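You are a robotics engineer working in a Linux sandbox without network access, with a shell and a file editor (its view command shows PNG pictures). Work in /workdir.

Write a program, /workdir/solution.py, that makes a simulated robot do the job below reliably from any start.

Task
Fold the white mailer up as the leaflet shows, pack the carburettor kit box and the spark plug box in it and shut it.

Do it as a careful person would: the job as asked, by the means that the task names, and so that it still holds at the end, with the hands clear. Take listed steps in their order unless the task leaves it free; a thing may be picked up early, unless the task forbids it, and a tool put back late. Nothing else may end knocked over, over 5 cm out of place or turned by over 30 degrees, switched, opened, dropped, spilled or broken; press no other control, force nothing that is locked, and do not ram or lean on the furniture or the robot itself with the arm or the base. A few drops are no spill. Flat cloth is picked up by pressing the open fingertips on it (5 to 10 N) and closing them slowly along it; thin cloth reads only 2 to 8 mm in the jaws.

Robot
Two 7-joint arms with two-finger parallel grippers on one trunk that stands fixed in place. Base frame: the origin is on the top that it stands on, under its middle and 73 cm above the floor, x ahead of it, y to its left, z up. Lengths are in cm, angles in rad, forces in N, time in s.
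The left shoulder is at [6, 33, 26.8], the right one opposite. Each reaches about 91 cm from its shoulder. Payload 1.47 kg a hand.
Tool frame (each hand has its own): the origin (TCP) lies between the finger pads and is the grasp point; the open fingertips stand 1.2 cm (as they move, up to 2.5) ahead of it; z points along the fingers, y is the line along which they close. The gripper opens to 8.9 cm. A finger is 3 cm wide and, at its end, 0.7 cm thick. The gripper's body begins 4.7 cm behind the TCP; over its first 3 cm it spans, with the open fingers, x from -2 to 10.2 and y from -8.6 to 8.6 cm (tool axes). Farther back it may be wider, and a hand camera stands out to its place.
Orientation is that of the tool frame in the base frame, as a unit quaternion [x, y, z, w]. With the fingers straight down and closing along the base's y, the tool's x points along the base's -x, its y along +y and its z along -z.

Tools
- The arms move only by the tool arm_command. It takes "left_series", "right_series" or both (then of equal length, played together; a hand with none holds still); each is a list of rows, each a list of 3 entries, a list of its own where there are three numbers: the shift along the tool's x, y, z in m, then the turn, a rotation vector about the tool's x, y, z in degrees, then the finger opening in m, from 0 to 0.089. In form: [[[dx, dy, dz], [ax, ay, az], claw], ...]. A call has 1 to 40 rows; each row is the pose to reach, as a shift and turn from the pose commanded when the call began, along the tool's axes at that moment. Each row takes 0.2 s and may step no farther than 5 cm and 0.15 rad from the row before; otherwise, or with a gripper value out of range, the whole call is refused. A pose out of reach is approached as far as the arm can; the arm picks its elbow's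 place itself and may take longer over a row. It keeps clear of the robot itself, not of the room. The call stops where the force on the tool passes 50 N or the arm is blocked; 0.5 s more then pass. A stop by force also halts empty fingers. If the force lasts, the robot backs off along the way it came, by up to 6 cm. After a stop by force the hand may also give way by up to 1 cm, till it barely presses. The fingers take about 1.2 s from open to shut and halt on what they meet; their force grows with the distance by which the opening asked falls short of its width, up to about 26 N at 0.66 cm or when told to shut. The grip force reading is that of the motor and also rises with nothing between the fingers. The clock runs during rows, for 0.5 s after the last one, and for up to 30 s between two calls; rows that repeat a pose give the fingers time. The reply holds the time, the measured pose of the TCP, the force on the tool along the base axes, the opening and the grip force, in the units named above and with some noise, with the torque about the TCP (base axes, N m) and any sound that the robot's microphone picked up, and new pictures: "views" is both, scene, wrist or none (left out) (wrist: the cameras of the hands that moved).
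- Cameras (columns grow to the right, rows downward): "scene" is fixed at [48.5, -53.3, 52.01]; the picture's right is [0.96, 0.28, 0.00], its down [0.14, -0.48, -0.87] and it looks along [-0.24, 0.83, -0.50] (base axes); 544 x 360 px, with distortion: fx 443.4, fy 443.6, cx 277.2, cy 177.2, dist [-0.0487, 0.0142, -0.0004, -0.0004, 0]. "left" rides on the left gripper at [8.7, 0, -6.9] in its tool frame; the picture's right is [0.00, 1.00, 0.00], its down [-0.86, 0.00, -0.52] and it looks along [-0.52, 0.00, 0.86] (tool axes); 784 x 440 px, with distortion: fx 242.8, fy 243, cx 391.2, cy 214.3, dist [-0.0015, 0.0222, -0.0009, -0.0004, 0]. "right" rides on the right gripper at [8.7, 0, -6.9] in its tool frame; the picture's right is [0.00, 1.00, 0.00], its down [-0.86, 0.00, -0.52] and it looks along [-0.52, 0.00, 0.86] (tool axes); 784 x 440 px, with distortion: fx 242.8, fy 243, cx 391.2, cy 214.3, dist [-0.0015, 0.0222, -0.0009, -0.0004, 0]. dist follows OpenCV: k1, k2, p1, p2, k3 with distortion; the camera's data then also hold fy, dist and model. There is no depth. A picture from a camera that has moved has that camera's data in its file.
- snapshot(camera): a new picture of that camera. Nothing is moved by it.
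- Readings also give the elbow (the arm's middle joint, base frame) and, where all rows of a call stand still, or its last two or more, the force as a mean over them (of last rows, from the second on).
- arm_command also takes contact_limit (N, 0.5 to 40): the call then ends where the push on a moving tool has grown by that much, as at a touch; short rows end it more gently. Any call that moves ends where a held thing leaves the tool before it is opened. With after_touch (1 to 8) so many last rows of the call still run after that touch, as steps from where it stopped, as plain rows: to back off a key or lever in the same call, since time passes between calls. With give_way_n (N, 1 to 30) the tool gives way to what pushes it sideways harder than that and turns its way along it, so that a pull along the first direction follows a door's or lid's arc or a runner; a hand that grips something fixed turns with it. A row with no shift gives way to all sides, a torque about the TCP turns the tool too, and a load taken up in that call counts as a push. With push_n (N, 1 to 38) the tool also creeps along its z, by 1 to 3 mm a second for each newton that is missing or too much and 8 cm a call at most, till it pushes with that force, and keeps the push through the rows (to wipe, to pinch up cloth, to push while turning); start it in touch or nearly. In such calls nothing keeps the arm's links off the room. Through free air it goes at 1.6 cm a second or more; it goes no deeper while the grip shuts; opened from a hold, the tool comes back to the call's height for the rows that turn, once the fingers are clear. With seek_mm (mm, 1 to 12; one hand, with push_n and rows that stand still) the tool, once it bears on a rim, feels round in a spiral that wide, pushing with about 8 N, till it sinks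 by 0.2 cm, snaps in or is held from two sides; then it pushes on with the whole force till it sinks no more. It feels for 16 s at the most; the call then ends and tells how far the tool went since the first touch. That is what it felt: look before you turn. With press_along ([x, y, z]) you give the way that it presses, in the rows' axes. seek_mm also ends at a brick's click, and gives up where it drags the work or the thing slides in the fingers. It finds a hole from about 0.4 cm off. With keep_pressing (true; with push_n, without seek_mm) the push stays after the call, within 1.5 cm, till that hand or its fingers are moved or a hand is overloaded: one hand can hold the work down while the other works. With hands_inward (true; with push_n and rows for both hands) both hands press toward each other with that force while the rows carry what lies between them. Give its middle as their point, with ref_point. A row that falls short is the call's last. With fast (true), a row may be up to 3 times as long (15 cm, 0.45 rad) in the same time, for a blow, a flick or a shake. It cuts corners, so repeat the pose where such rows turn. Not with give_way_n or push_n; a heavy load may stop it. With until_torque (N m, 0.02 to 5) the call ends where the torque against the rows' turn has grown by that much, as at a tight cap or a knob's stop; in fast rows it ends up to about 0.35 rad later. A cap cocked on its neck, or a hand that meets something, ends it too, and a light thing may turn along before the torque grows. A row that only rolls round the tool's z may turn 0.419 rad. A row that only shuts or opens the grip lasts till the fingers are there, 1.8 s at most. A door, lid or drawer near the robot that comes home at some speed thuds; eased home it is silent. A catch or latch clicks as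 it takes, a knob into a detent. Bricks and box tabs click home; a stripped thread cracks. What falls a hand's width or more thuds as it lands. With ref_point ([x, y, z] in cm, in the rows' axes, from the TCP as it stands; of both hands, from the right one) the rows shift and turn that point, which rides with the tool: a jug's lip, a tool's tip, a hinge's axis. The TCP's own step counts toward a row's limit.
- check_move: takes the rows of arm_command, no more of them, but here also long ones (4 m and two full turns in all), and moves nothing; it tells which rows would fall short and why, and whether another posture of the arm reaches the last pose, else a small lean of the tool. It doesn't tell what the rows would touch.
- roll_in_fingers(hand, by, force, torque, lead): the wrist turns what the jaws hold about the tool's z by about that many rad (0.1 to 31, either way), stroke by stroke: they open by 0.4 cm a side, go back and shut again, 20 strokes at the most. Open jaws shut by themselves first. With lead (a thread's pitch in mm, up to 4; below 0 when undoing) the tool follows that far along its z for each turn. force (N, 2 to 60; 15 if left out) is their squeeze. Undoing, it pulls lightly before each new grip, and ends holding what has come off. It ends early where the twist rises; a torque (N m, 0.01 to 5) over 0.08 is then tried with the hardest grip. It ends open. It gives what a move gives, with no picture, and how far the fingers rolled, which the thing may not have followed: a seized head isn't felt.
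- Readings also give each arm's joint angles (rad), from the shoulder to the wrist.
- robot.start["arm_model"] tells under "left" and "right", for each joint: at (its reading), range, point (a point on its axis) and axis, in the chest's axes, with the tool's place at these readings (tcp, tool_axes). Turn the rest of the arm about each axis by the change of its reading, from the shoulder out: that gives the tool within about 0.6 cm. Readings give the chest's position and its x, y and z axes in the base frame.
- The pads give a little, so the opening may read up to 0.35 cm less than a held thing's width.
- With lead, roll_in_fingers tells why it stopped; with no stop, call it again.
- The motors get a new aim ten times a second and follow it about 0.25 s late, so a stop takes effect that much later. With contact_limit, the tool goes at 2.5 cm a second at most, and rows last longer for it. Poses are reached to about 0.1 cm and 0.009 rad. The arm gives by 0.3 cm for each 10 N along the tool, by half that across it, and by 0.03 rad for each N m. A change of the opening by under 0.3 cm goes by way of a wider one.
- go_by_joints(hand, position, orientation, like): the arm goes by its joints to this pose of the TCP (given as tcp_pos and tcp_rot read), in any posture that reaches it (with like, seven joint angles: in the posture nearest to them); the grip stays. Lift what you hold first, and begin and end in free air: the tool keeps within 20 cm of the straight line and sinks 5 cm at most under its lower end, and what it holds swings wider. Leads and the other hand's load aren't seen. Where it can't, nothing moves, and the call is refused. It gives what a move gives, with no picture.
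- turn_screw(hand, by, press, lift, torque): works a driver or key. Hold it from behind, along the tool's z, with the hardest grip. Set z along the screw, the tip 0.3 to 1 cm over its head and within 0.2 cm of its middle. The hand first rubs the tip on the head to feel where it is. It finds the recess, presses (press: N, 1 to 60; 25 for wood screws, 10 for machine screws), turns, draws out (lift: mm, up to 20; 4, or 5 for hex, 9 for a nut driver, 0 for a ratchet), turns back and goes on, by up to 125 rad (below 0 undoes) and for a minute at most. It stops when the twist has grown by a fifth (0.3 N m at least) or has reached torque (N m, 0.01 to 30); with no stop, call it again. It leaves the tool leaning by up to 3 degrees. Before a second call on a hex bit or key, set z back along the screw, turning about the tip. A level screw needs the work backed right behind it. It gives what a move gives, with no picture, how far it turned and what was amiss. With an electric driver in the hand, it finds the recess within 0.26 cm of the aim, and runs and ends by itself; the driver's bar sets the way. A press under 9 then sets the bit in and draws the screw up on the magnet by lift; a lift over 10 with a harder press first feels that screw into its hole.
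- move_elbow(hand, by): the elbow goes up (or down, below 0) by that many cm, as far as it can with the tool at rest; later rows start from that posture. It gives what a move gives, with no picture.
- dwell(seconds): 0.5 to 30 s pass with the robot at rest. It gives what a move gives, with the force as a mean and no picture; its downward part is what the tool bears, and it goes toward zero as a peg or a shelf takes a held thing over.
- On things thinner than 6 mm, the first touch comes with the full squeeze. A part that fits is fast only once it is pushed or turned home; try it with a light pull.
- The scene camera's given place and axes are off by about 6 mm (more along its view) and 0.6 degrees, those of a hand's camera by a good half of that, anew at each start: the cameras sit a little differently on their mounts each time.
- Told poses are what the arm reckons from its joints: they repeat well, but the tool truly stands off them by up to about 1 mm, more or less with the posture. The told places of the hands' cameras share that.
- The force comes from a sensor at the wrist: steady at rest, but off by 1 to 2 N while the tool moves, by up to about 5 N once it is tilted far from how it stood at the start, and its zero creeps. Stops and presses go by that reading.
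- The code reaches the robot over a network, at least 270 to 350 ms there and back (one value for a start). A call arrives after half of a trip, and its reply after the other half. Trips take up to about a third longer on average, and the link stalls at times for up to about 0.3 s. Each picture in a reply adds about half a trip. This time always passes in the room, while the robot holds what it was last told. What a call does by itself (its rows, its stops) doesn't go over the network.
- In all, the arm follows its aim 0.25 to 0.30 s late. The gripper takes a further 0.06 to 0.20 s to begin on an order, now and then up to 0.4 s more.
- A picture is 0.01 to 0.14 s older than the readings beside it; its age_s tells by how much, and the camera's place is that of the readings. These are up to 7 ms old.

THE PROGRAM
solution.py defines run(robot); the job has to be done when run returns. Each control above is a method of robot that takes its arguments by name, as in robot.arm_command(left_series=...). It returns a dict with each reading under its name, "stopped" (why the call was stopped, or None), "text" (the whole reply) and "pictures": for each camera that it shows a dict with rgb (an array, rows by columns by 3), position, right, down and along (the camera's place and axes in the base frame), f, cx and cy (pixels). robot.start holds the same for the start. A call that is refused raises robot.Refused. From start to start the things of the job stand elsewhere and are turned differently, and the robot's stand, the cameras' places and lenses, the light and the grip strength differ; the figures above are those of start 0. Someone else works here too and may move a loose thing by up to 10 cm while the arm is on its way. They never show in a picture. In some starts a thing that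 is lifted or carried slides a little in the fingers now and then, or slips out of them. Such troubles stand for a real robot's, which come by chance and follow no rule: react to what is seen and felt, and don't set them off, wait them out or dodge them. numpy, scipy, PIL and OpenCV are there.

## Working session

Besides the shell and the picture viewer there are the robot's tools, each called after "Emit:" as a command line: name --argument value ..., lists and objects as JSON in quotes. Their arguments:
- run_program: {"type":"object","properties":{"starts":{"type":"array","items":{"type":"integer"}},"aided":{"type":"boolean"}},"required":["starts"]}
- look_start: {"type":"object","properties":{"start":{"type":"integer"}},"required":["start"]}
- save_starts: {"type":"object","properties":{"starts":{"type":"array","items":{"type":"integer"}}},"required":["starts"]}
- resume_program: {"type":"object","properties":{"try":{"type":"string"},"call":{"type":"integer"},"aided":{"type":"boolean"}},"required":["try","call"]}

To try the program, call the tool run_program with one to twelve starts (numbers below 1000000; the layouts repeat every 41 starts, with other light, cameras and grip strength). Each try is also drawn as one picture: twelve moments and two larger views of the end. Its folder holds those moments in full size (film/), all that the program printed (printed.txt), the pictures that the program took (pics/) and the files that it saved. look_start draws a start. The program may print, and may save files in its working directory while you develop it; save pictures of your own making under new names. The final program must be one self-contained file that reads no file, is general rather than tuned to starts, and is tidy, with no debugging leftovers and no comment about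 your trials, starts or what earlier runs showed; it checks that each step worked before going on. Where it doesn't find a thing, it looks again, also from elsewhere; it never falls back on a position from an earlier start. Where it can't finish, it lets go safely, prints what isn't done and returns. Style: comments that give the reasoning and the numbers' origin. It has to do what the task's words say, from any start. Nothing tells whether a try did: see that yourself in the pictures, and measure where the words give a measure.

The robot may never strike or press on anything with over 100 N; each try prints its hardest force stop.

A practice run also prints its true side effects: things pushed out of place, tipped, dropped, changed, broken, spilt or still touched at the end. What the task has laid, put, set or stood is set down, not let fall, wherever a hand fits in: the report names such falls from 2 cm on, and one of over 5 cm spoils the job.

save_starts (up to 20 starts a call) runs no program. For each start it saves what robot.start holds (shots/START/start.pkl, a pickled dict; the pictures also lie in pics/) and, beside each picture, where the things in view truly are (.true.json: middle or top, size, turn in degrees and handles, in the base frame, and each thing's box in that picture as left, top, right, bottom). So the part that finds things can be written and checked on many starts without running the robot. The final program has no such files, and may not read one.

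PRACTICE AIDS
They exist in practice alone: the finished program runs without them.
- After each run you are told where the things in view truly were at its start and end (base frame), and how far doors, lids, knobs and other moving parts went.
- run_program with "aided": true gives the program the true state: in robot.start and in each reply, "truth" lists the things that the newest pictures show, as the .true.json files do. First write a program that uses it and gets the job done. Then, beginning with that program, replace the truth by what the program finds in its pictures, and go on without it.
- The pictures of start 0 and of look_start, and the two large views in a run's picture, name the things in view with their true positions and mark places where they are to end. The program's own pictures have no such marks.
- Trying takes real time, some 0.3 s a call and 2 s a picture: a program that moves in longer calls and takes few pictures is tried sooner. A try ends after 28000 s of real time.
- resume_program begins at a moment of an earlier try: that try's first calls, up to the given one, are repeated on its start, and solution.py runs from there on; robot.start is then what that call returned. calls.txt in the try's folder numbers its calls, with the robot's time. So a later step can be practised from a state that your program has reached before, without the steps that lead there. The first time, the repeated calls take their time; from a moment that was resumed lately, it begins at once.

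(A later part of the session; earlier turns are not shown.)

```bash
cd /workdir && python3 -c "
import pickle,json,glob
for i in range(41):
    s=pickle.load(open(f'shots/{i}/start.pkl','rb'))
    T={}
    for c in ['scene','right','left']:
        for t in json.load(open(f'shots/{i}/pics/000_{c}.true.json'))['things']:
            T[t['name']]=t
    g=lambda n:(T[n]['centre'][:2],T[n]['yaw']) if n in T else None
    print(i,g('white mailer'),g('carburettor kit box'),g('spark plug box'),g('leaflet'),g('washing basket'),s['left_tcp_pos'],s['right_tcp_pos'])
"
python3 -c "
import cv2,numpy as np
ims=[cv2.imread(f'/workdir/shots/{i}/pics/000_scene.png') for i in range(12,41)]
ims.append(ims[0]*0)
cv2.imwrite('/workdir/pics/m1.png',np.vstack([np.hstack(ims[i*3:i*3+3]) for i in range(5)]))
cv2.imwrite('/workdir/pics/m2.png',np.vstack([np.hstack(ims[i*3:i*3+3]) for i in range(5,10)]))
"
```

```text
0 ([24.9, 16.9], 79.0) ([7.7, 47.9], -175.0) ([32.9, -6.4], -177.0) None ([2.5, 78.0], 90.0) [6.87, 73.0, 34.28] [46.26, 2.21, 31.97]
1 ([26.4, 7.4], 118.0) ([23.2, 38.8], -95.0) ([24.5, -28.0], 97.0) None None [37.05, 27.78, 31.1] [49.84, -10.96, 24.84]
2 ([26.8, 2.5], 100.0) ([21.4, 33.0], -119.0) ([29.9, -39.1], 143.0) None None [34.68, 18.18, 34.26] [42.86, -17.42, 26.78]
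3 ([20.8, 11.8], 103.0) ([29.2, 39.2], -174.0) ([18.9, -26.7], 57.0) None ([2.5, 58.0], 90.0) [9.25, 62.2, 23.79] [52.67, -2.3, 30.86]
4 ([28.1, 12.8], 70.0) ([25.9, 45.0], 24.0) ([19.9, -16.5], 101.0) None ([2.5, 63.0], 90.0) [7.22, 62.29, 31.61] [46.23, 0.55, 30.35]
5 ([27.7, 17.8], 76.0) ([29.2, 47.1], 120.0) ([15.5, -20.2], 139.0) None ([2.5, 68.0], 90.0) [6.8, 73.04, 30.69] [46.2, 2.7, 27.21]
6 ([15.7, -2.4], 89.0) ([17.2, 30.4], -77.0) ([22.5, -37.8], 66.0) None None [38.38, 7.84, 29.72] [39.31, -24.32, 29.69]
7 ([21.2, 17.7], 113.0) ([6.0, 47.3], 47.0) ([27.4, -18.7], 45.0) None ([2.5, 78.0], 90.0) [6.88, 73.04, 31.65] [46.24, 1.26, 29.61]
8 ([22.2, 23.9], 71.0) ([15.0, 54.4], -94.0) ([26.9, -7.5], 40.0) None ([2.5, 78.0], 90.0) [6.86, 73.06, 27.95] [38.78, 5.63, 31.34]
9 ([25.4, 5.2], 100.0) ([25.2, 39.4], 109.0) ([7.0, -17.6], 77.0) None None [36.7, 28.23, 33.29] [50.12, 1.53, 29.93]
10 ([14.8, -1.2], -80.0) ([21.2, -31.5], 37.0) ([23.3, 43.3], 4.0) ([51.9, 5.0], -85.0) None [35.3, 16.94, 33.69] [44.25, -13.48, 24.65]
11 ([21.6, 22.6], 117.0) ([14.1, 57.1], -40.0) ([15.2, -14.6], -175.0) None ([2.5, 78.0], 90.0) [6.86, 73.06, 32.71] [45.54, 8.19, 30.46]
12 ([25.7, 4.9], 93.0) ([25.3, 32.6], -18.0) ([17.1, -28.6], -62.0) None None [41.37, 20.76, 25.39] [37.75, -10.49, 30.81]
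13 ([30.9, 1.8], 87.0) ([17.1, 23.5], 7.0) ([11.0, -16.7], 167.0) None None [38.41, 25.78, 33.08] [37.19, -12.47, 31.06]
14 ([28.6, 19.9], 74.0) ([4.6, 50.0], -151.0) ([18.5, -9.6], 7.0) None ([2.5, 78.0], 90.0) [6.81, 73.04, 29.5] [46.23, 2.33, 32.6]
15 ([30.8, 9.9], 103.0) ([22.7, 38.0], -117.0) ([20.2, -34.0], 32.0) None None [38.67, 25.39, 34.29] [38.67, -6.16, 29.85]
16 ([14.6, 13.4], 119.0) ([22.3, 45.8], -9.0) ([22.4, -25.6], -13.0) None ([-2.5, 63.0], 90.0) [6.58, 62.4, 27.21] [38.39, 7.47, 30.29]
17 ([26.6, -1.1], 62.0) ([31.4, 37.6], -19.0) ([32.5, -24.4], 121.0) None None [42.44, 24.59, 25.72] [44.16, -13.83, 27.86]
18 ([25.1, 11.5], 105.0) ([23.4, 39.9], 114.0) None None ([-2.5, 63.0], 90.0) [7.84, 62.33, 33.73] [46.06, 4.79, 27.45]
19 ([20.1, 5.8], 69.0) ([18.9, 30.2], 46.0) ([21.3, -26.2], 42.0) None None [38.73, 25.34, 31.54] [44.62, -12.23, 28.4]
20 ([21.0, 15.8], 100.0) ([31.6, 56.8], -19.0) ([6.4, -18.6], -138.0) None None [34.41, 44.57, 34.24] [46.29, 0.97, 28.17]
21 ([21.6, 7.7], 111.0) ([22.8, 40.3], -17.0) ([12.3, -21.6], 116.0) None ([-2.5, 63.0], 90.0) [9.56, 62.16, 30.81] [46.19, 1.76, 29.5]
22 ([22.2, 12.2], 86.0) ([14.5, 49.8], 30.0) None None ([-2.5, 73.0], 90.0) [6.83, 73.05, 34.24] [38.73, 5.84, 33.23]
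23 ([9.6, 15.1], -82.0) ([26.8, -1.5], 13.0) ([6.2, 65.6], 146.0) ([52.3, 22.4], -99.0) None [18.61, 71.03, 24.73] [46.04, 4.71, 26.62]
24 ([23.2, 19.5], 55.0) ([24.8, 44.7], -118.0) ([9.5, -20.4], -119.0) None ([2.5, 68.0], 90.0) [6.83, 73.04, 30.83] [46.29, 0.27, 30.63]
25 ([22.6, 16.9], 121.0) ([17.9, 48.4], -163.0) ([22.9, -9.1], 17.0) None ([-2.5, 73.0], 90.0) [6.92, 73.04, 33.13] [38.67, 6.09, 33.33]
26 ([26.2, 21.4], 64.0) ([15.9, 46.2], 65.0) ([17.4, -20.9], -52.0) None ([2.5, 68.0], 90.0) [6.85, 73.09, 34.21] [38.57, 6.89, 33.11]
27 ([25.7, 6.8], 129.0) ([19.9, 34.6], -5.0) ([16.3, -26.8], -57.0) None None [38.51, 25.68, 33.21] [39.06, -3.01, 31.0]
28 ([20.3, 9.1], 122.0) ([23.8, 29.7], -94.0) ([19.9, -21.5], 35.0) None None [39.98, 33.44, 32.46] [45.94, -5.66, 23.86]
29 ([19.4, -3.2], 91.0) ([29.0, 36.7], -117.0) ([34.1, -21.1], 41.0) None None [42.64, 18.14, 28.67] [41.76, -19.94, 27.26]
30 ([20.0, 26.6], 103.0) ([3.9, 53.9], -136.0) ([17.7, -14.6], -13.0) None ([-7.5, 78.0], 90.0) [6.81, 73.04, 34.27] [45.91, 5.97, 24.83]
31 ([23.3, 5.2], 119.0) ([17.3, 37.9], -52.0) ([25.9, -34.3], -84.0) None ([-2.5, 63.0], 90.0) [19.9, 70.57, 24.24] [45.62, -8.04, 26.31]
32 ([22.5, 28.1], 71.0) ([21.1, 54.7], 125.0) ([15.1, -0.8], 100.0) None ([2.5, 78.0], 90.0) [6.86, 73.03, 32.77] [52.07, 2.05, 26.35]
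33 ([21.5, 17.9], 82.0) ([19.5, 53.9], -68.0) ([20.3, -18.7], 175.0) None ([-2.5, 68.0], 90.0) [6.86, 73.05, 34.28] [38.98, 3.63, 30.5]
34 ([20.3, 24.3], 104.0) ([21.0, 59.3], 94.0) ([11.8, -10.2], 79.0) None ([-2.5, 73.0], 90.0) [6.81, 73.08, 32.08] [38.97, 4.08, 33.2]
35 ([15.6, 7.8], 62.0) ([18.0, 49.0], -85.0) ([18.8, -28.4], 137.0) None ([-2.5, 63.0], 90.0) [6.94, 62.34, 34.33] [45.63, 8.11, 30.16]
36 ([29.7, 3.6], 105.0) ([13.6, 23.1], 115.0) ([16.3, -26.2], -64.0) None None [42.63, 18.0, 27.43] [38.06, -9.4, 31.78]
37 ([22.7, 13.4], 82.0) ([28.5, 46.0], 134.0) ([12.2, -19.3], 24.0) None ([-2.5, 73.0], 90.0) [6.84, 73.07, 23.96] [46.24, 0.32, 26.13]
38 ([15.4, 14.7], -61.0) ([12.8, -7.5], 166.0) ([13.7, 61.0], -87.0) ([52.1, 15.8], -99.0) None [6.82, 73.05, 34.25] [46.11, 4.26, 34.09]
39 ([20.9, 6.9], 88.0) ([35.2, 35.0], 178.0) ([26.0, -21.6], 90.0) None None [39.54, 30.31, 32.09] [46.14, -3.26, 25.6]
40 ([20.3, 5.5], 62.0) ([18.9, 32.7], 99.0) ([18.1, -20.9], -115.0) None ([2.5, 68.0], 90.0) [26.44, 67.4, 26.72] [48.91, -5.57, 26.57]
```

View /workdir/pics/m1.png

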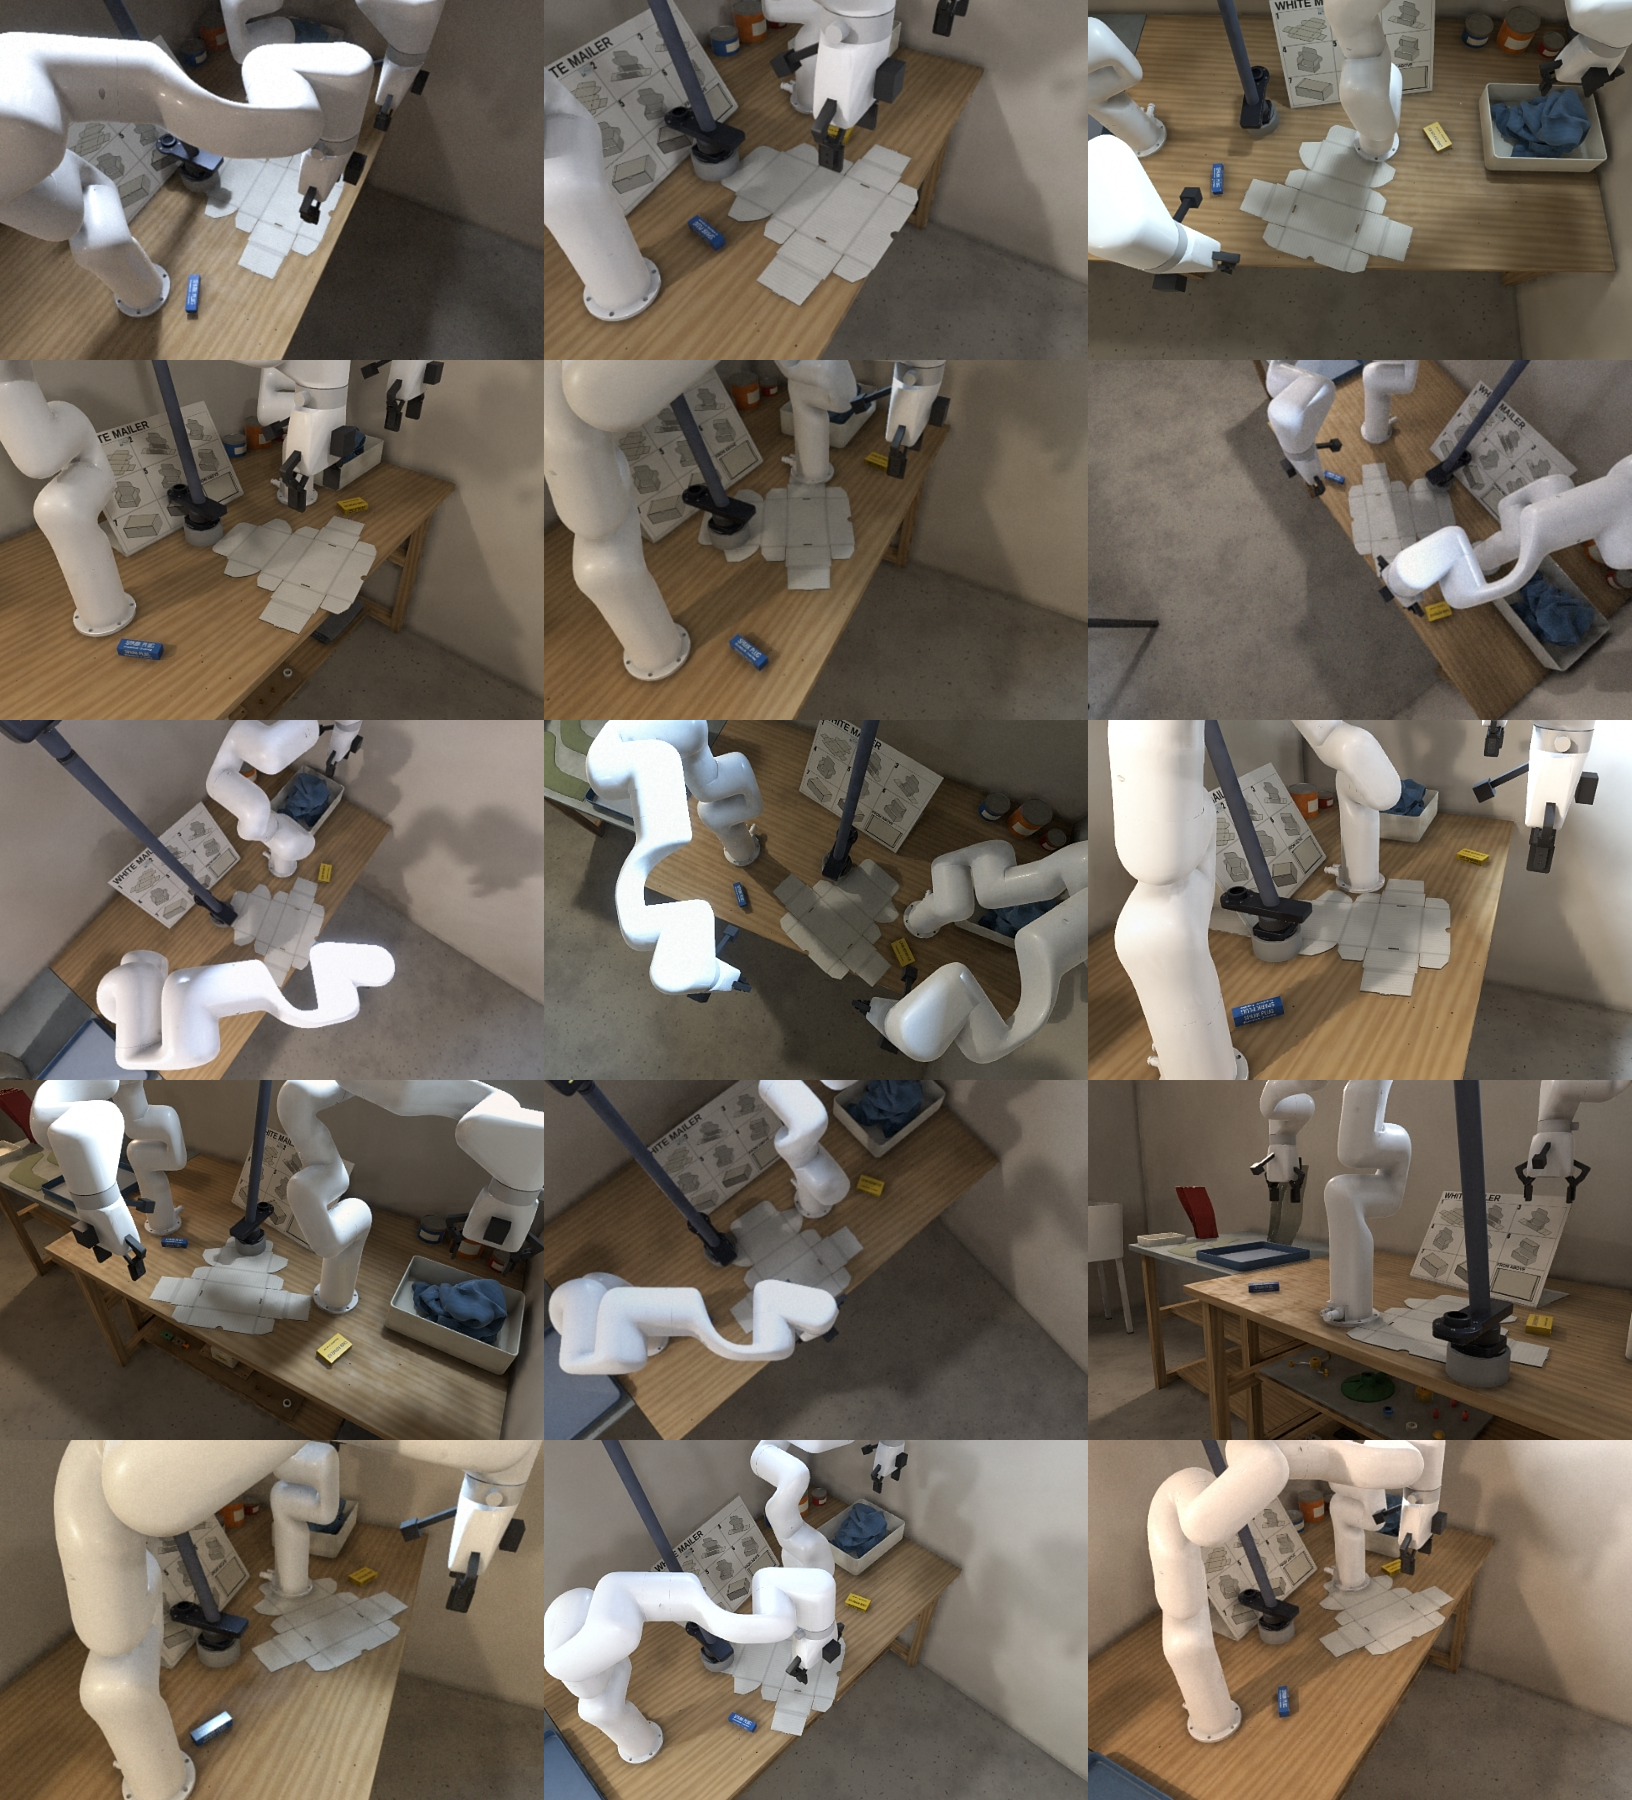

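View /workdir/pics/m2.png

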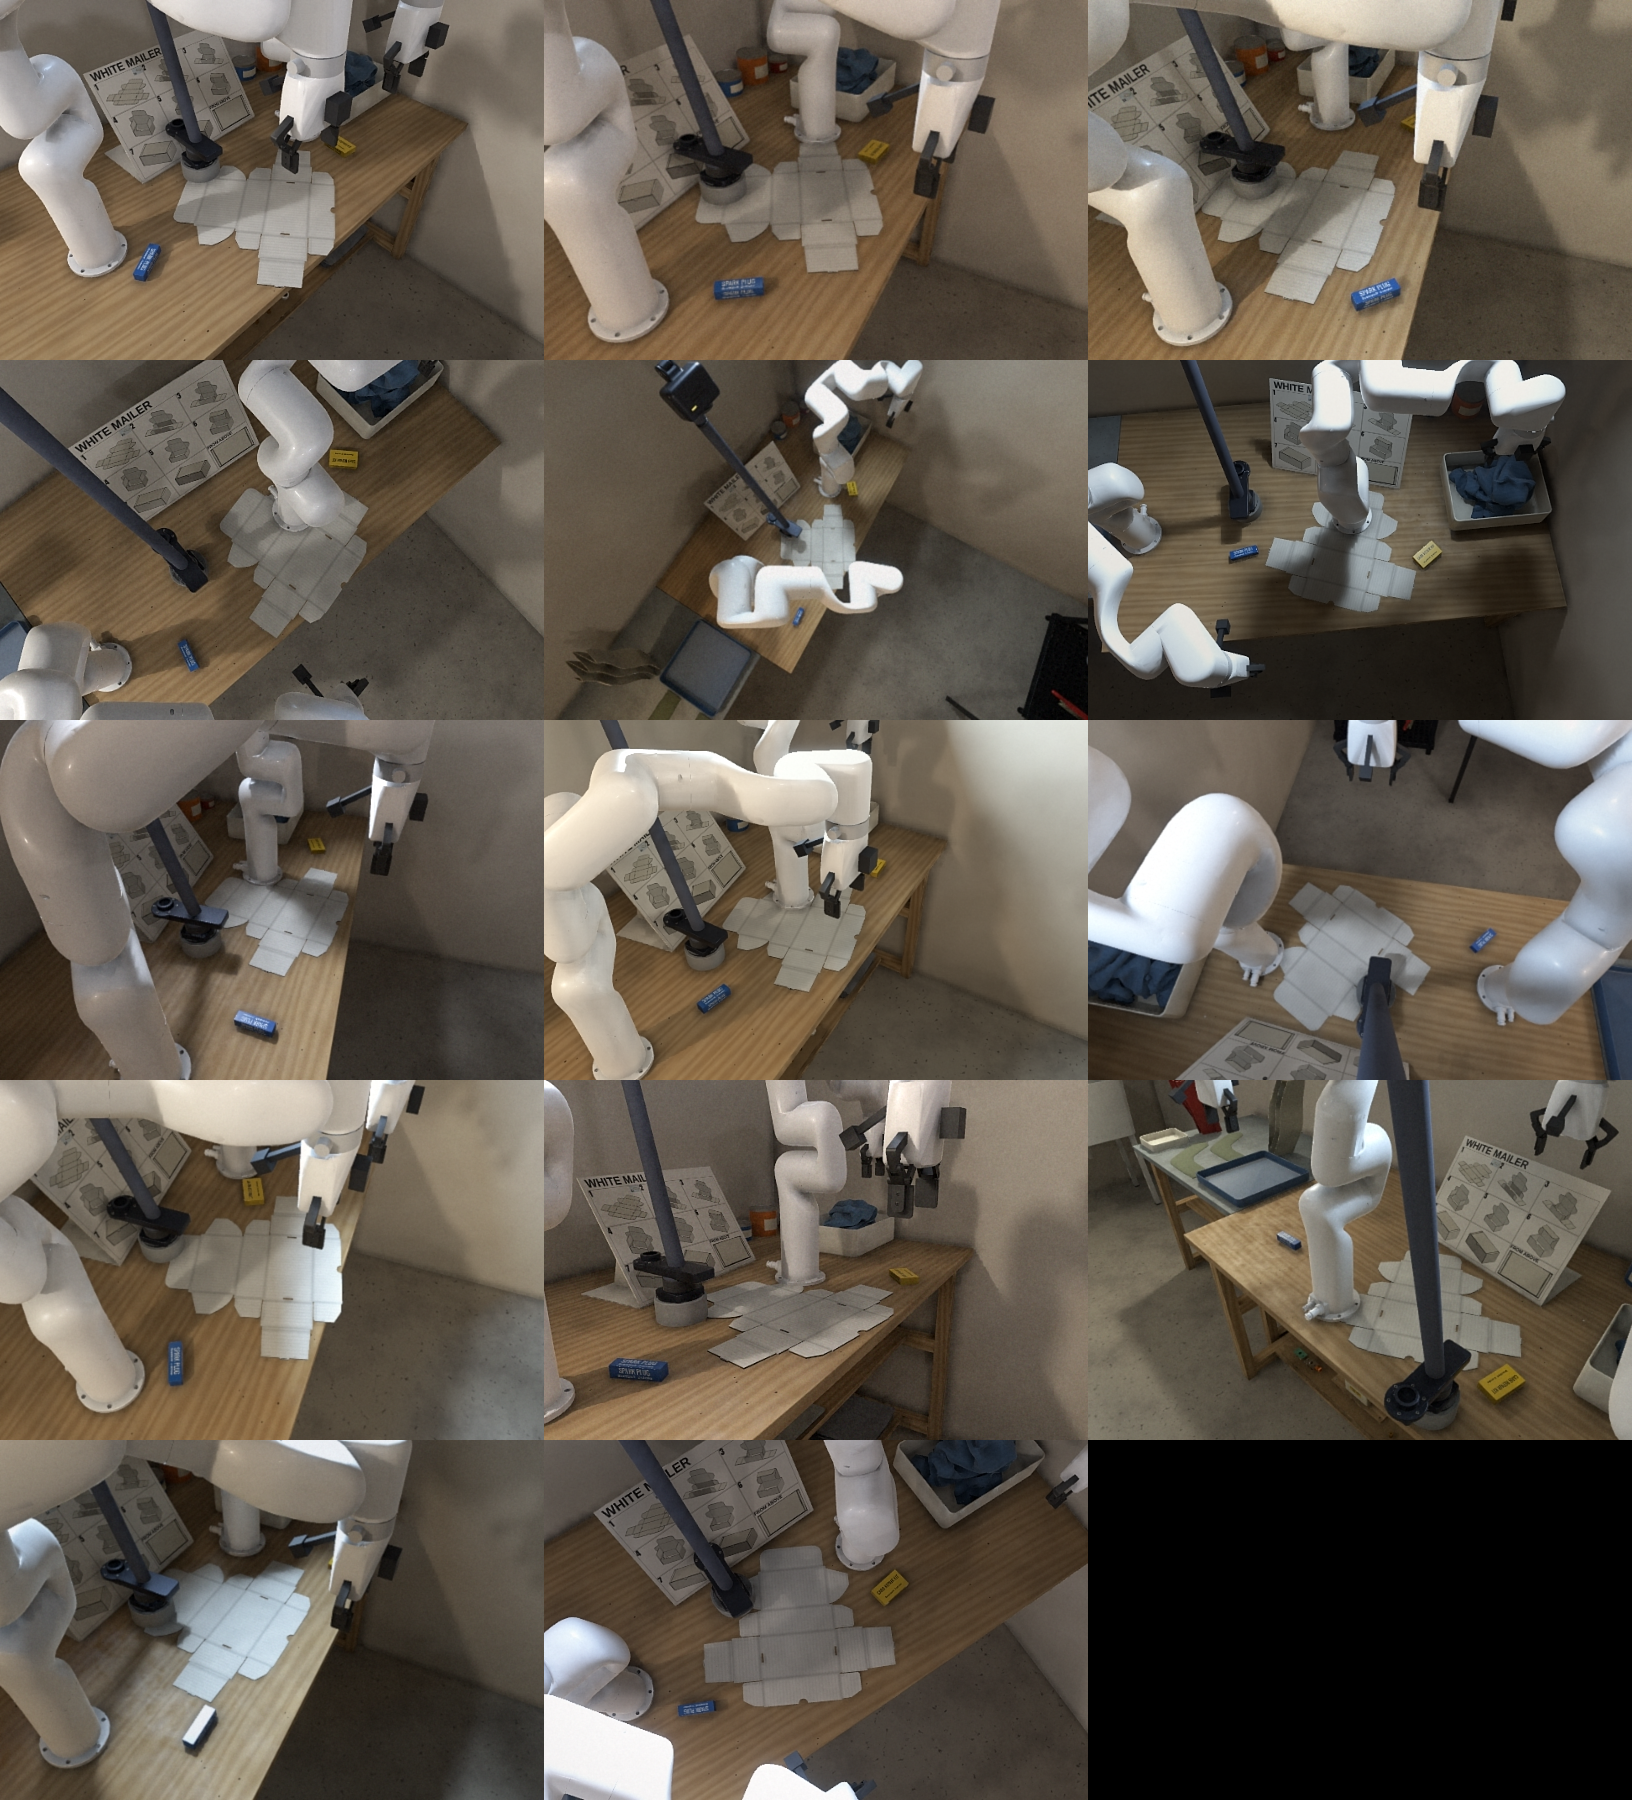

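```bash
mkdir -p /workdir/dev && cd /workdir/dev && cat > base.py <<'EOF'
import numpy as np, cv2, pickle, json, time
from scipy.spatial.transform import Rotation as Rot

def unit(v):
    v=np.asarray(v,float); return v/np.linalg.norm(v)
def frame(z,x):
    z=unit(z); x=np.asarray(x,float); x=unit(x-z*(x@z)); return np.column_stack([x,np.cross(z,x),z])
def rot(axis,deg): return Rot.from_rotvec(unit(axis)*np.radians(deg)).as_matrix()
DOWN=frame([0,0,-1],[-1,0,0])
class Bot:
    def __init__(s,robot):
        s.robot=robot; s.last=robot.start; s.cmd={}; s.claw={}
        for h in('left','right'):
            s.sync(h); s.claw[h]=min(8.9,s.last[h+'_opening'])
    def pose(s,h): return np.array(s.last[h+'_tcp_pos'],float),Rot.from_quat(s.last[h+'_tcp_rot']).as_matrix()
    def sync(s,h): s.cmd[h]=s.pose(h)
    def rows(s,h,poses):
        p0,R0=s.cmd[h]
        return [[(R0.T@(p-p0)/100).tolist(),Rot.from_matrix(R0.T@R).as_rotvec(degrees=True).tolist(),float(np.clip(c/100,0,0.089))] for p,R,c in poses]
    def interp(s,h,ways,step=4.0,astep=0.13):
        p0,R0=s.cmd[h]; c0=s.claw[h]; out=[]
        for w in ways:
            p=p0 if w[0] is None else np.asarray(w[0],float); R=R0 if len(w)<2 or w[1] is None else w[1]; c=c0 if len(w)<3 or w[2] is None else w[2]
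            rv=Rot.from_matrix(R0.T@R).as_rotvec()
            n=max(1,int(np.ceil(np.linalg.norm(p-p0)/step)),int(np.ceil(np.linalg.norm(rv)/astep)))
            for i in range(1,n+1): out.append((p0+(p-p0)*i/n,R0@Rot.from_rotvec(rv*i/n).as_matrix(),c))
            p0,R0,c0=p,R,c
        return out
    def play(s,paths,**kw):
        n=max(len(v) for v in paths.values())
        paths={h:v+[v[-1]]*(n-len(v)) for h,v in paths.items()}
        views=kw.pop('views',None)
        for i in range(0,n,40):
            a={h+'_series':s.rows(h,v[i:i+40]) for h,v in paths.items()}
            if views and i+40>=n: a['views']=views
            r=s.robot.arm_command(**a,**kw); s.last=r
            for h,v in paths.items():
                e=v[i:i+40][-1]; s.cmd[h]=(e[0],e[1]); s.claw[h]=e[2]
                if r['stopped']: s.sync(h)
            if r['stopped']:
                print('STOP',r['stopped']); break
        return r
    def go(s,h,*ways,step=4.0,astep=0.13,**kw):
        return s.play({h:s.interp(h,ways,step,astep)},**kw)
    def snap(s,cam):
        r=s.robot.snapshot(camera=cam); return r['pictures'][cam]
    def rep(s,h,tag=''):
        r=s.last; p,R=s.pose(h); pc,Rc=s.cmd[h]
        print(tag,h,'t',r['t'],'p',p,'err',np.round(p-pc,2),'aerr',round(np.degrees(Rot.from_matrix(Rc.T@R).magnitude()),1),'F',r[h+'_contact_force'],'open',r[h+'_opening'],'q',r[h+'_joint angles'])
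EOF
cat > e1.py <<'EOF'
def run(robot):
    b=Bot(robot)
    b.go('left',([30,40,35],DOWN))
    b.rep('left')
    r=b.go('right',([30,-5,33],DOWN),([30,3,22],rot([0,1,0],-25)@DOWN),views='wrist'); b.rep('right'); print(r['text'])
    r=b.go('right',([38,-6,20],rot([0,1,0],-30)@DOWN),views='wrist'); b.rep('right')
    r=b.go('right',([38,5,20],rot([0,1,0],-30)@DOWN),views='wrist'); b.rep('right')
    r=b.go('right',([38,15,20],rot([0,1,0],-30)@DOWN),views='wrist'); b.rep('right')
    r=b.go('right',([36,15,10],rot([0,1,0],-30)@DOWN),views='wrist'); b.rep('right')
    r=b.go('right',([36,5,10],rot([0,1,0],-30)@DOWN),views='wrist'); b.rep('right')
    r=b.go('right',([36,-6,10],rot([0,1,0],-30)@DOWN),views='wrist'); b.rep('right')
    r=b.go('right',([28,-2,25],DOWN),([25,0,20],rot([0,1,0],31)@DOWN),views='both'); b.rep('right')
    print(json.dumps(r.get('truth')))
EOF
cat base.py e1.py > ../solution.py
```

```text
(no output)
```

Emit:
run_program --starts '[10]' --aided true

```text
start 10: the program ran to its end; ended at 19 s after 9 calls; force stops 0; side effects: none; picture: runs/004_start10/film.png
truly, at the start (base frame, cm): white mailer middle [14.8, -1.2, 0.2], turned -80.0 degrees; carburettor kit box middle [21.2, -31.5, 0.9], turned 37.0 degrees; white mailer inside top [15.2, -1.1, 0.3], turned -80.0 degrees; spark plug box middle [23.3, 43.3, 1.1], turned 4.0 degrees; leaflet middle [51.9, 5.0, 13.3], turned -85.0 degrees; white mailer right lid wing middle [32.8, -8.7, 0.2], turned to 0.0 degrees (shut 90.0, open 0.0); white mailer tuck flap middle [38.7, 2.9, 0.2], turned to -0.0 degrees (shut 90.0, open 0.0); white mailer right back ear middle [24.8, -10.9, 0.2], turned to 0.0 degrees (shut 90.0, open 0.0); white mailer lid middle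 [31.0, 1.6, 0.2], turned to -0.0 degrees (shut 90.0, open 0.0); white mailer left lid wing middle [29.2, 12.0, 0.2], turned to 0.0 degrees (shut 90.0, open 0.0); white mailer back wall middle [23.0, 0.2, 0.2], turned to -0.0 degrees (shut 90.0, open 0.0); white mailer right wall top middle [17.6, -17.0, 0.2], turned to -0.0 degrees (shut 90.0, open 0.0); white mailer right inner wall middle [18.2, -20.3, 0.2], turned to -0.0 degrees (shut 90.0, open 0.0); white mailer right outer wall middle [17.0, -13.5, 0.2], turned to -0.0 degrees (shut 90.0, open 0.0); white mailer left back ear middle [21.0, 11.3, 0.2], turned to 0.0 degrees (shut 90.0, open 0.0); grease tin middle [67.0, -39.0, 3.1], turned -90.0 degrees
truly, at the end (base frame, cm): white mailer middle [14.8, -1.2, 0.2], turned -80.0 degrees; carburettor kit box middle [21.2, -31.5, 0.9], turned 37.0 degrees; white mailer inside top [15.2, -1.1, 0.3], turned -80.0 degrees; spark plug box middle [23.3, 43.3, 1.1], turned 4.0 degrees; white mailer back wall middle [23.0, 0.2, 0.2], turned to -0.0 degrees (shut 90.0, open 0.0); white mailer lid middle [31.0, 1.6, 0.2], turned to -0.0 degrees (shut 90.0, open 0.0); white mailer right back ear middle [24.8, -10.9, 0.2], turned to 0.0 degrees (shut 90.0, open 0.0); white mailer right lid wing middle [32.8, -8.7, 0.2], turned to 0.0 degrees (shut 90.0, open 0.0); white mailer left back ear middle [21.0, 11.3, 0.2], turned to 0.0 degrees (shut 90.0, open 0.0); white mailer left lid wing middle [29.2, 12.0, 0.2], turned to 0.0 degrees (shut 90.0, open 0.0); white mailer tuck flap middle [38.7, 2.9, 0.2], turned to -0.0 degrees (shut 90.0, open 0.0); white mailer right outer wall middle [17.0, -13.5, 0.2], turned to -0.0 degrees (shut 90.0, open 0.0); white mailer left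 outer wall middle [12.7, 11.1, 0.2], turned to -0.0 degrees (shut 90.0, open 0.0); white mailer front wall middle [6.7, -2.6, 0.2], turned to 0.0 degrees (shut 90.0, open 0.0); white mailer right wall top middle [17.6, -17.0, 0.2], turned to -0.0 degrees (shut 90.0, open 0.0); white mailer left wall top middle [12.1, 14.5, 0.2], turned to -0.0 degrees (shut 90.0, open 0.0)
truly, parts that move: white mailer right lid wing turns from 90 (shut) to 0 (open) degrees: 0 at the start, 0 to 0 on the way, 0 at the end; white mailer tuck flap turns from 90 (shut) to 0 (open) degrees: -0 at the start, -0 to -0 on the way, -0 at the end; white mailer right back ear turns from 90 (shut) to 0 (open) degrees: 0 at the start, 0 to 0 on the way, 0 at the end; white mailer lid turns from 90 (shut) to 0 (open) degrees: -0 at the start, -0 to -0 on the way, -0 at the end; white mailer left lid wing turns from 90 (shut) to 0 (open) degrees: 0 at the start, 0 to 0 on the way, 0 at the end; white mailer back wall turns from 90 (shut) to 0 (open) degrees: -0 at the start, -0 to -0 on the way, -0 at the end; white mailer right wall top turns from 90 (shut) to 0 (open) degrees: -0 at the start, -0 to -0 on the way, -0 at the end; white mailer right inner wall turns from 90 (shut) to 0 (open) degrees: -0 at the start, -0 to -0 on the way, -0 at the end
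1.1, 0.3], "size": [14.2, 7.6], "yaw": -80.0}, {"name": "spark plug box", "centre": [23.3, 43.3, 1.1], "size": [8.2, 2.4, 2.1], "yaw": 4.0, "tilt": 0, "foot_top_z": [0.0, 2.1]}, {"name": "white mailer back wall", "centre": [23.0, 0.2, 0.2], "moves": "turns", "axis": [0.17, -0.99, 0.0], "pivot": [19.9, -0.3, 0.2], "now": -0.0, "shut_open": [90.0, 0.0]}, {"name": "white mailer lid", "centre": [31.0, 1.6, 0.2], "moves": "turns", "axis": [0.17, -0.99, 0.0], "pivot": [26.1, 0.8, 0.2], "now": -0.0, "shut_open": [90.0, 0.0]}, {"name": "white mailer right back ear", "centre": [24.8, -10.9, 0.2], "handles": [[24.7, -12.6, 0.2]], "moves": "turns", "axis": [-0.99, -0.17, 0.0], "pivot": [24.6, -8.6, 0.2], "now": 0.0, "shut_open": [90.0, 0.0]}, {"name": "white mailer right lid wing", "centre": [32.8, -8.7, 0.2], "handles": [[34.2, -10.8, 0.2]], "moves": "turns", "axis": [-0.99, -0.17, 0.0], "pivot": [32.3, -6.5, 0.2], "now": 0.0, "shut_open": [90.0, 0.0]}, {"name": "white mailer left back ear", "centre": [21.0, 11.3, 0.2], "handles": [[20.3, 12.9, 0.2]], "moves": "turns", "axis": [0.99, 0.17, 0.0], "pivot": [21.6, 9.1, 0.2], "now": 0.0, "shut_open": [90.0, 0.0]}, {"name": "white mailer left lid wing", "centre": [29.2, 12.0, 0.2], "handles": [[29.8, 14.4, 0.2]], "moves": "turns", "axis": [0.99, 0.17, 0.0], "pivot": [29.5, 9.7, 0.2], "now": 0.0, "shut_open": [90.0, 0.0]}, {"name": "white mailer tuck flap", "centre": [38.7, 2.9, 0.2], "handles": [[40.7, 3.3, 0.2]], "moves": "turns", "axis": [0.17, -0.99, 0.0], "pivot": [35.9, 2.5, 0.2], "now": -0.0, "shut_open": [90.0, 0.0]}, {"name": "white mailer right outer wall", "centre": [17.0, -13.5, 0.2], "moves": "turns", "axis": [-0.99, -0.17, 0.0], "pivot": [16.4, -10.4, 0.2], "now": -0.0, "shut_open": [90.0, 0.0]}, {"name": "white mailer left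 outer wall", "centre": [12.7, 11.1, 0.2], "moves": "turns", "axis": [0.99, 0.17, 0.0], "pivot": [13.2, 8.0, 0.2], "now": -0.0, "shut_open": [90.0, 0.0]}, {"name": "white mailer front wall", "centre": [6.7, -2.6, 0.2], "moves": "turns", "axis": [-0.17, 0.99, 0.0], "pivot": [9.8, -2.1, 0.2], "now": 0.0, "shut_open": [90.0, 0.0]}, {"name": "white mailer right wall top", "centre": [17.6, -17.0, 0.2], "moves": "turns", "axis": [-0.99, -0.17, 0.0], "pivot": [17.5, -16.6, 0.2], "now": -0.0, "shut_open": [90.0, 0.0]}, {"name": "white mailer left wall top", "centre": [12.1, 14.5, 0.2], "moves": "turns", "axis": [0.99, 0.17, 0.0], "pivot": [12.2, 14.2, 0.2], "now": -0.0, "shut_open": [90.0, 0.0]}]
```

```bash
cd /workdir/runs/004_start10 && ls -R . && cut -c1-600 printed.txt && cat calls.txt | cut -c1-300
```

```text
.:
calls.txt
film
film.png
pics
printed.txt
solution.py

./film:
00_0s.png
01_0s.png
02_5s.png
03_5s.png
04_11s.png
05_11s.png
06_16s.png
07_16s.png
08_19s.png
09_19s.png
10_19s.png
11_19s.png

./pics:
000_left.json
000_left.png
000_right.json
000_right.png
000_scene.json
000_scene.png
002_right.json
002_right.png
004_right.json
004_right.png
005_right.json
005_right.png
006_right.json
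006_right.png
008_right.json
008_right.png
009_right.json
009_right.png
010_right.json
010_right.png
012_right.json
012_right.png
012_scene.json
012_scene.png
 left t 2.8 p [30.06 39.96 34.98] err [ 0.06 -0.04 -0.02] aerr 0.0 F [0.0, 0.0, -0.2] open 8.88 q [0.82, -1.047, -0.56, 2.288, -0.492, 1.796, -2.747]
 right t 5.5 p [29.9   3.05 22.07] err [-0.1   0.05  0.07] aerr 0.3 F [0.0, 0.6, 0.2] open 8.88 q [0.99, -0.237, 0.148, 2.395, -0.483, 0.848, -1.709]
t: 5.5
left_tcp_pos: [30.06, 39.97, 34.99]
left_tcp_rot: [0.0, 1.0, 0.0, 0.0]
left_contact_force: [-0.1, 0.0, -0.1]
left_ft_torque: [0.0, -0.01, 0.01]
left_opening: 8.88
left_finger_force: 0.0
left_joint angles: [0.819, -1.047, -0.56, 2.288, -0.492, 1.796, -2.747]
left_elbow: [-7.8, 51.81, 45.3]
right_tcp_pos: [29.9, 3.05, 22.07]
right_tcp_rot: [-0.001, 0.976, 0.002, 0.216]
right_contact_force: [0.0, 0.6, 0.2]
right_ft_torque: [-0.07, -0.01, -0.04]
right_opening: 8.88
right_finger_force: 0.0
right_joint angles: [0.99, -0.237, 0.148, 2.395, -0.483, 0.848, -1.709]
right_elbow: [4.3, -34.11, 56.51]
right joints allow a turn about the tool's z of: [5.76, -1.396]
chest position: [-0.01, 0.01, 26.81]
chest axes: [[1.0, 0.0, 0.0], [0.0, 1.0, 0.0], [0.0, 0.0, 1.0]]
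 right t 7.5 p [37.99 -6.02 19.98] err [-0.01 -0.02 -0.02] aerr 0.3 F [-0.4, 0.5, -0.2] open 8.88 q [0.831, -0.339, -0.009, 2.595, -0.674, 0.621, -1.817]
 right t 9.2 p [37.98  5.03 19.98] err [-0.02  0.03 -0.02] aerr 0.3 F [-0.2, 0.3, -0.4] open 8.88 q [0.881, -0.033, 0.124, 2.274, -0.677, 0.723, -1.66]
 right t 10.8 p [37.99 14.99 19.94] err [-0.01 -0.01 -0.06] aerr 0.4 F [-0.7, 0.7, 0.0] open 8.88 q [0.948, 0.246, 0.19, 1.918, -0.695, 0.866, -1.587]
 right t 12.5 p [36.01 15.07 10.06] err [0.01 0.07 0.06] aerr 0.3 F [0.1, 0.4, -0.1] open 8.88 q [1.038, 0.384, 0.103, 2.009, -0.852, 0.696, -1.358]
 right t 14.2 p [35.93  4.99  9.99] err [-0.07 -0.01 -0.01] aerr 0.3 F [0.1, 0.7, 0.2] open 8.88 q [0.951, 0.143, 0.059, 2.356, -0.958, 0.55, -1.325]
 right t 15.9 p [35.93 -5.98 10.01] err [-0.07  0.02  0.01] aerr 0.3 F [0.2, -0.2, 0.1] open 8.88 q [0.827, -0.113, -0.031, 2.672, -1.1, 0.412, -1.356]
 right t 18.9 p [25.05  0.03 20.03] err [0.05 0.03 0.03] aerr 0.3 F [0.2, 0.2, -0.3] open 8.88 q [1.134, 0.017, -0.319, 2.117, 0.393, 1.41, -2.473]
[{"name": "white mailer", "centre": [14.8, -1.2, 0.2], "size": [18.6, 10.3, 0.3], "yaw": -80.0, "tilt": 0, "foot_top_z": [0.0, 0.3]}, {"name": "carburettor kit box", "centre": [21.2, -31.5, 0.9], "size": [8.0, 4.8, 1.8], "yaw": 37.0, "tilt": 0, "foot_top_z": [0.0, 1.8]}, {"name": "white mailer inside", "top": [15.2, -1.1, 0.3], "size": [14.2, 7.6], "yaw": -80.0}, {"name": "spark plug box", "centre": [23.3, 43.3, 1.1], "size": [8.2, 2.4, 2.1], "yaw": 4.0, "tilt": 0, "foot_top_z": [0.0, 2.1]}, {"name": "white mailer back wall", "centre": [23.0, 0.2, 0.2], "moves": "turns", "axis": [0.17, -0.99, 
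1 2.8 s arm_command
2 5.5 s arm_command
3 7.5 s arm_command
4 9.2 s arm_command
5 10.8 s arm_command
6 12.5 s arm_command
7 14.2 s arm_command
8 15.9 s arm_command
9 18.9 s arm_command
```

View /workdir/runs/004_start10/film.png

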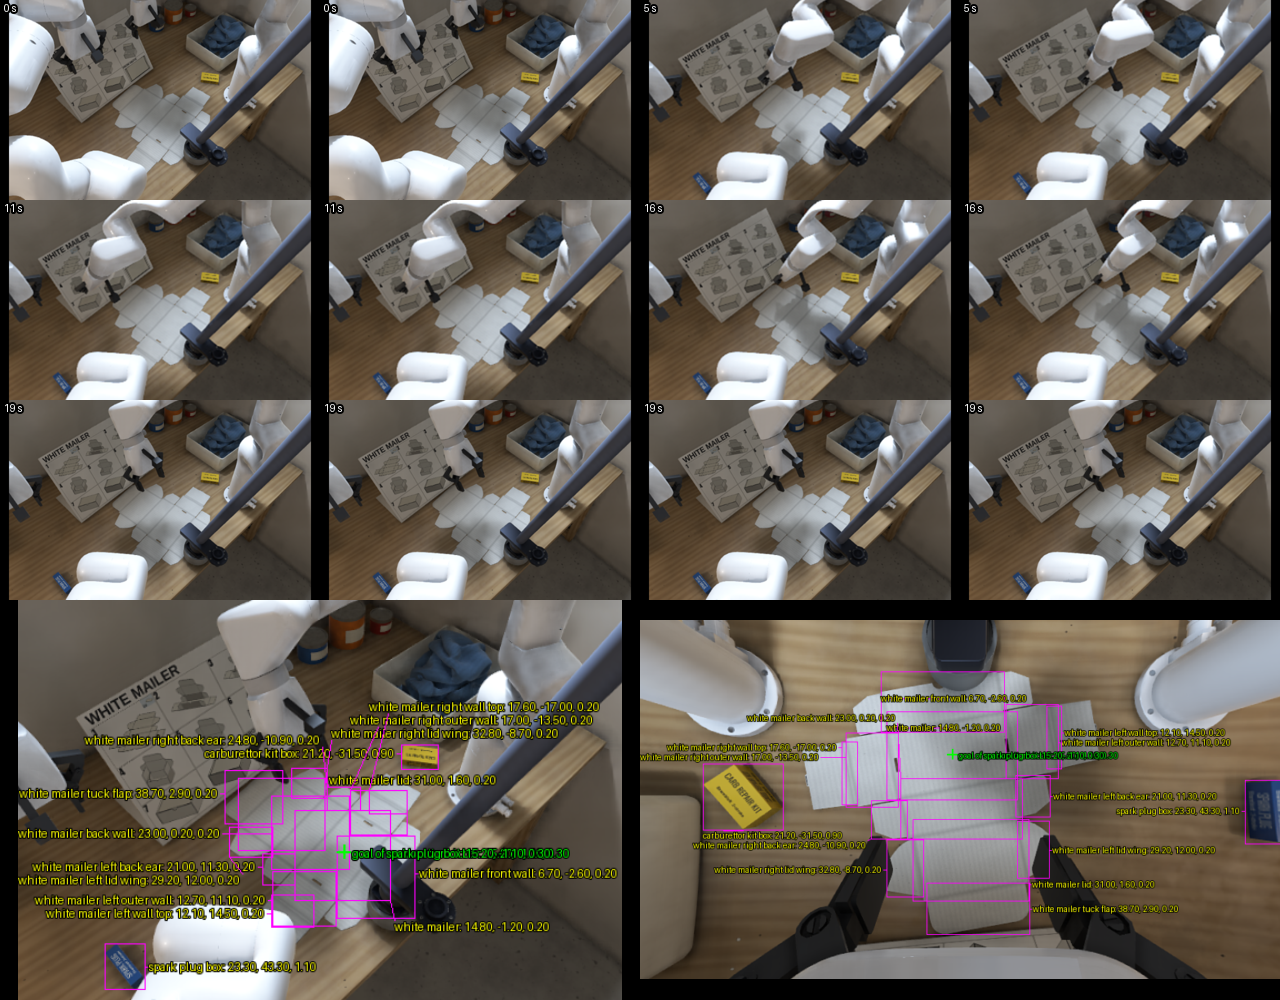

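```bash
cd /workdir/runs/004_start10/pics && python3 -c "
import cv2,numpy as np
ims=[cv2.imread(f'{i}_right.png')[::-1,::-1] for i in ['002','005','004','006','010','008']]
cv2.imwrite('/workdir/pics/m0.png',np.vstack([np.hstack(ims[i*2:i*2+2]) for i in range(3)]))
"
```

```text
(no output)
```

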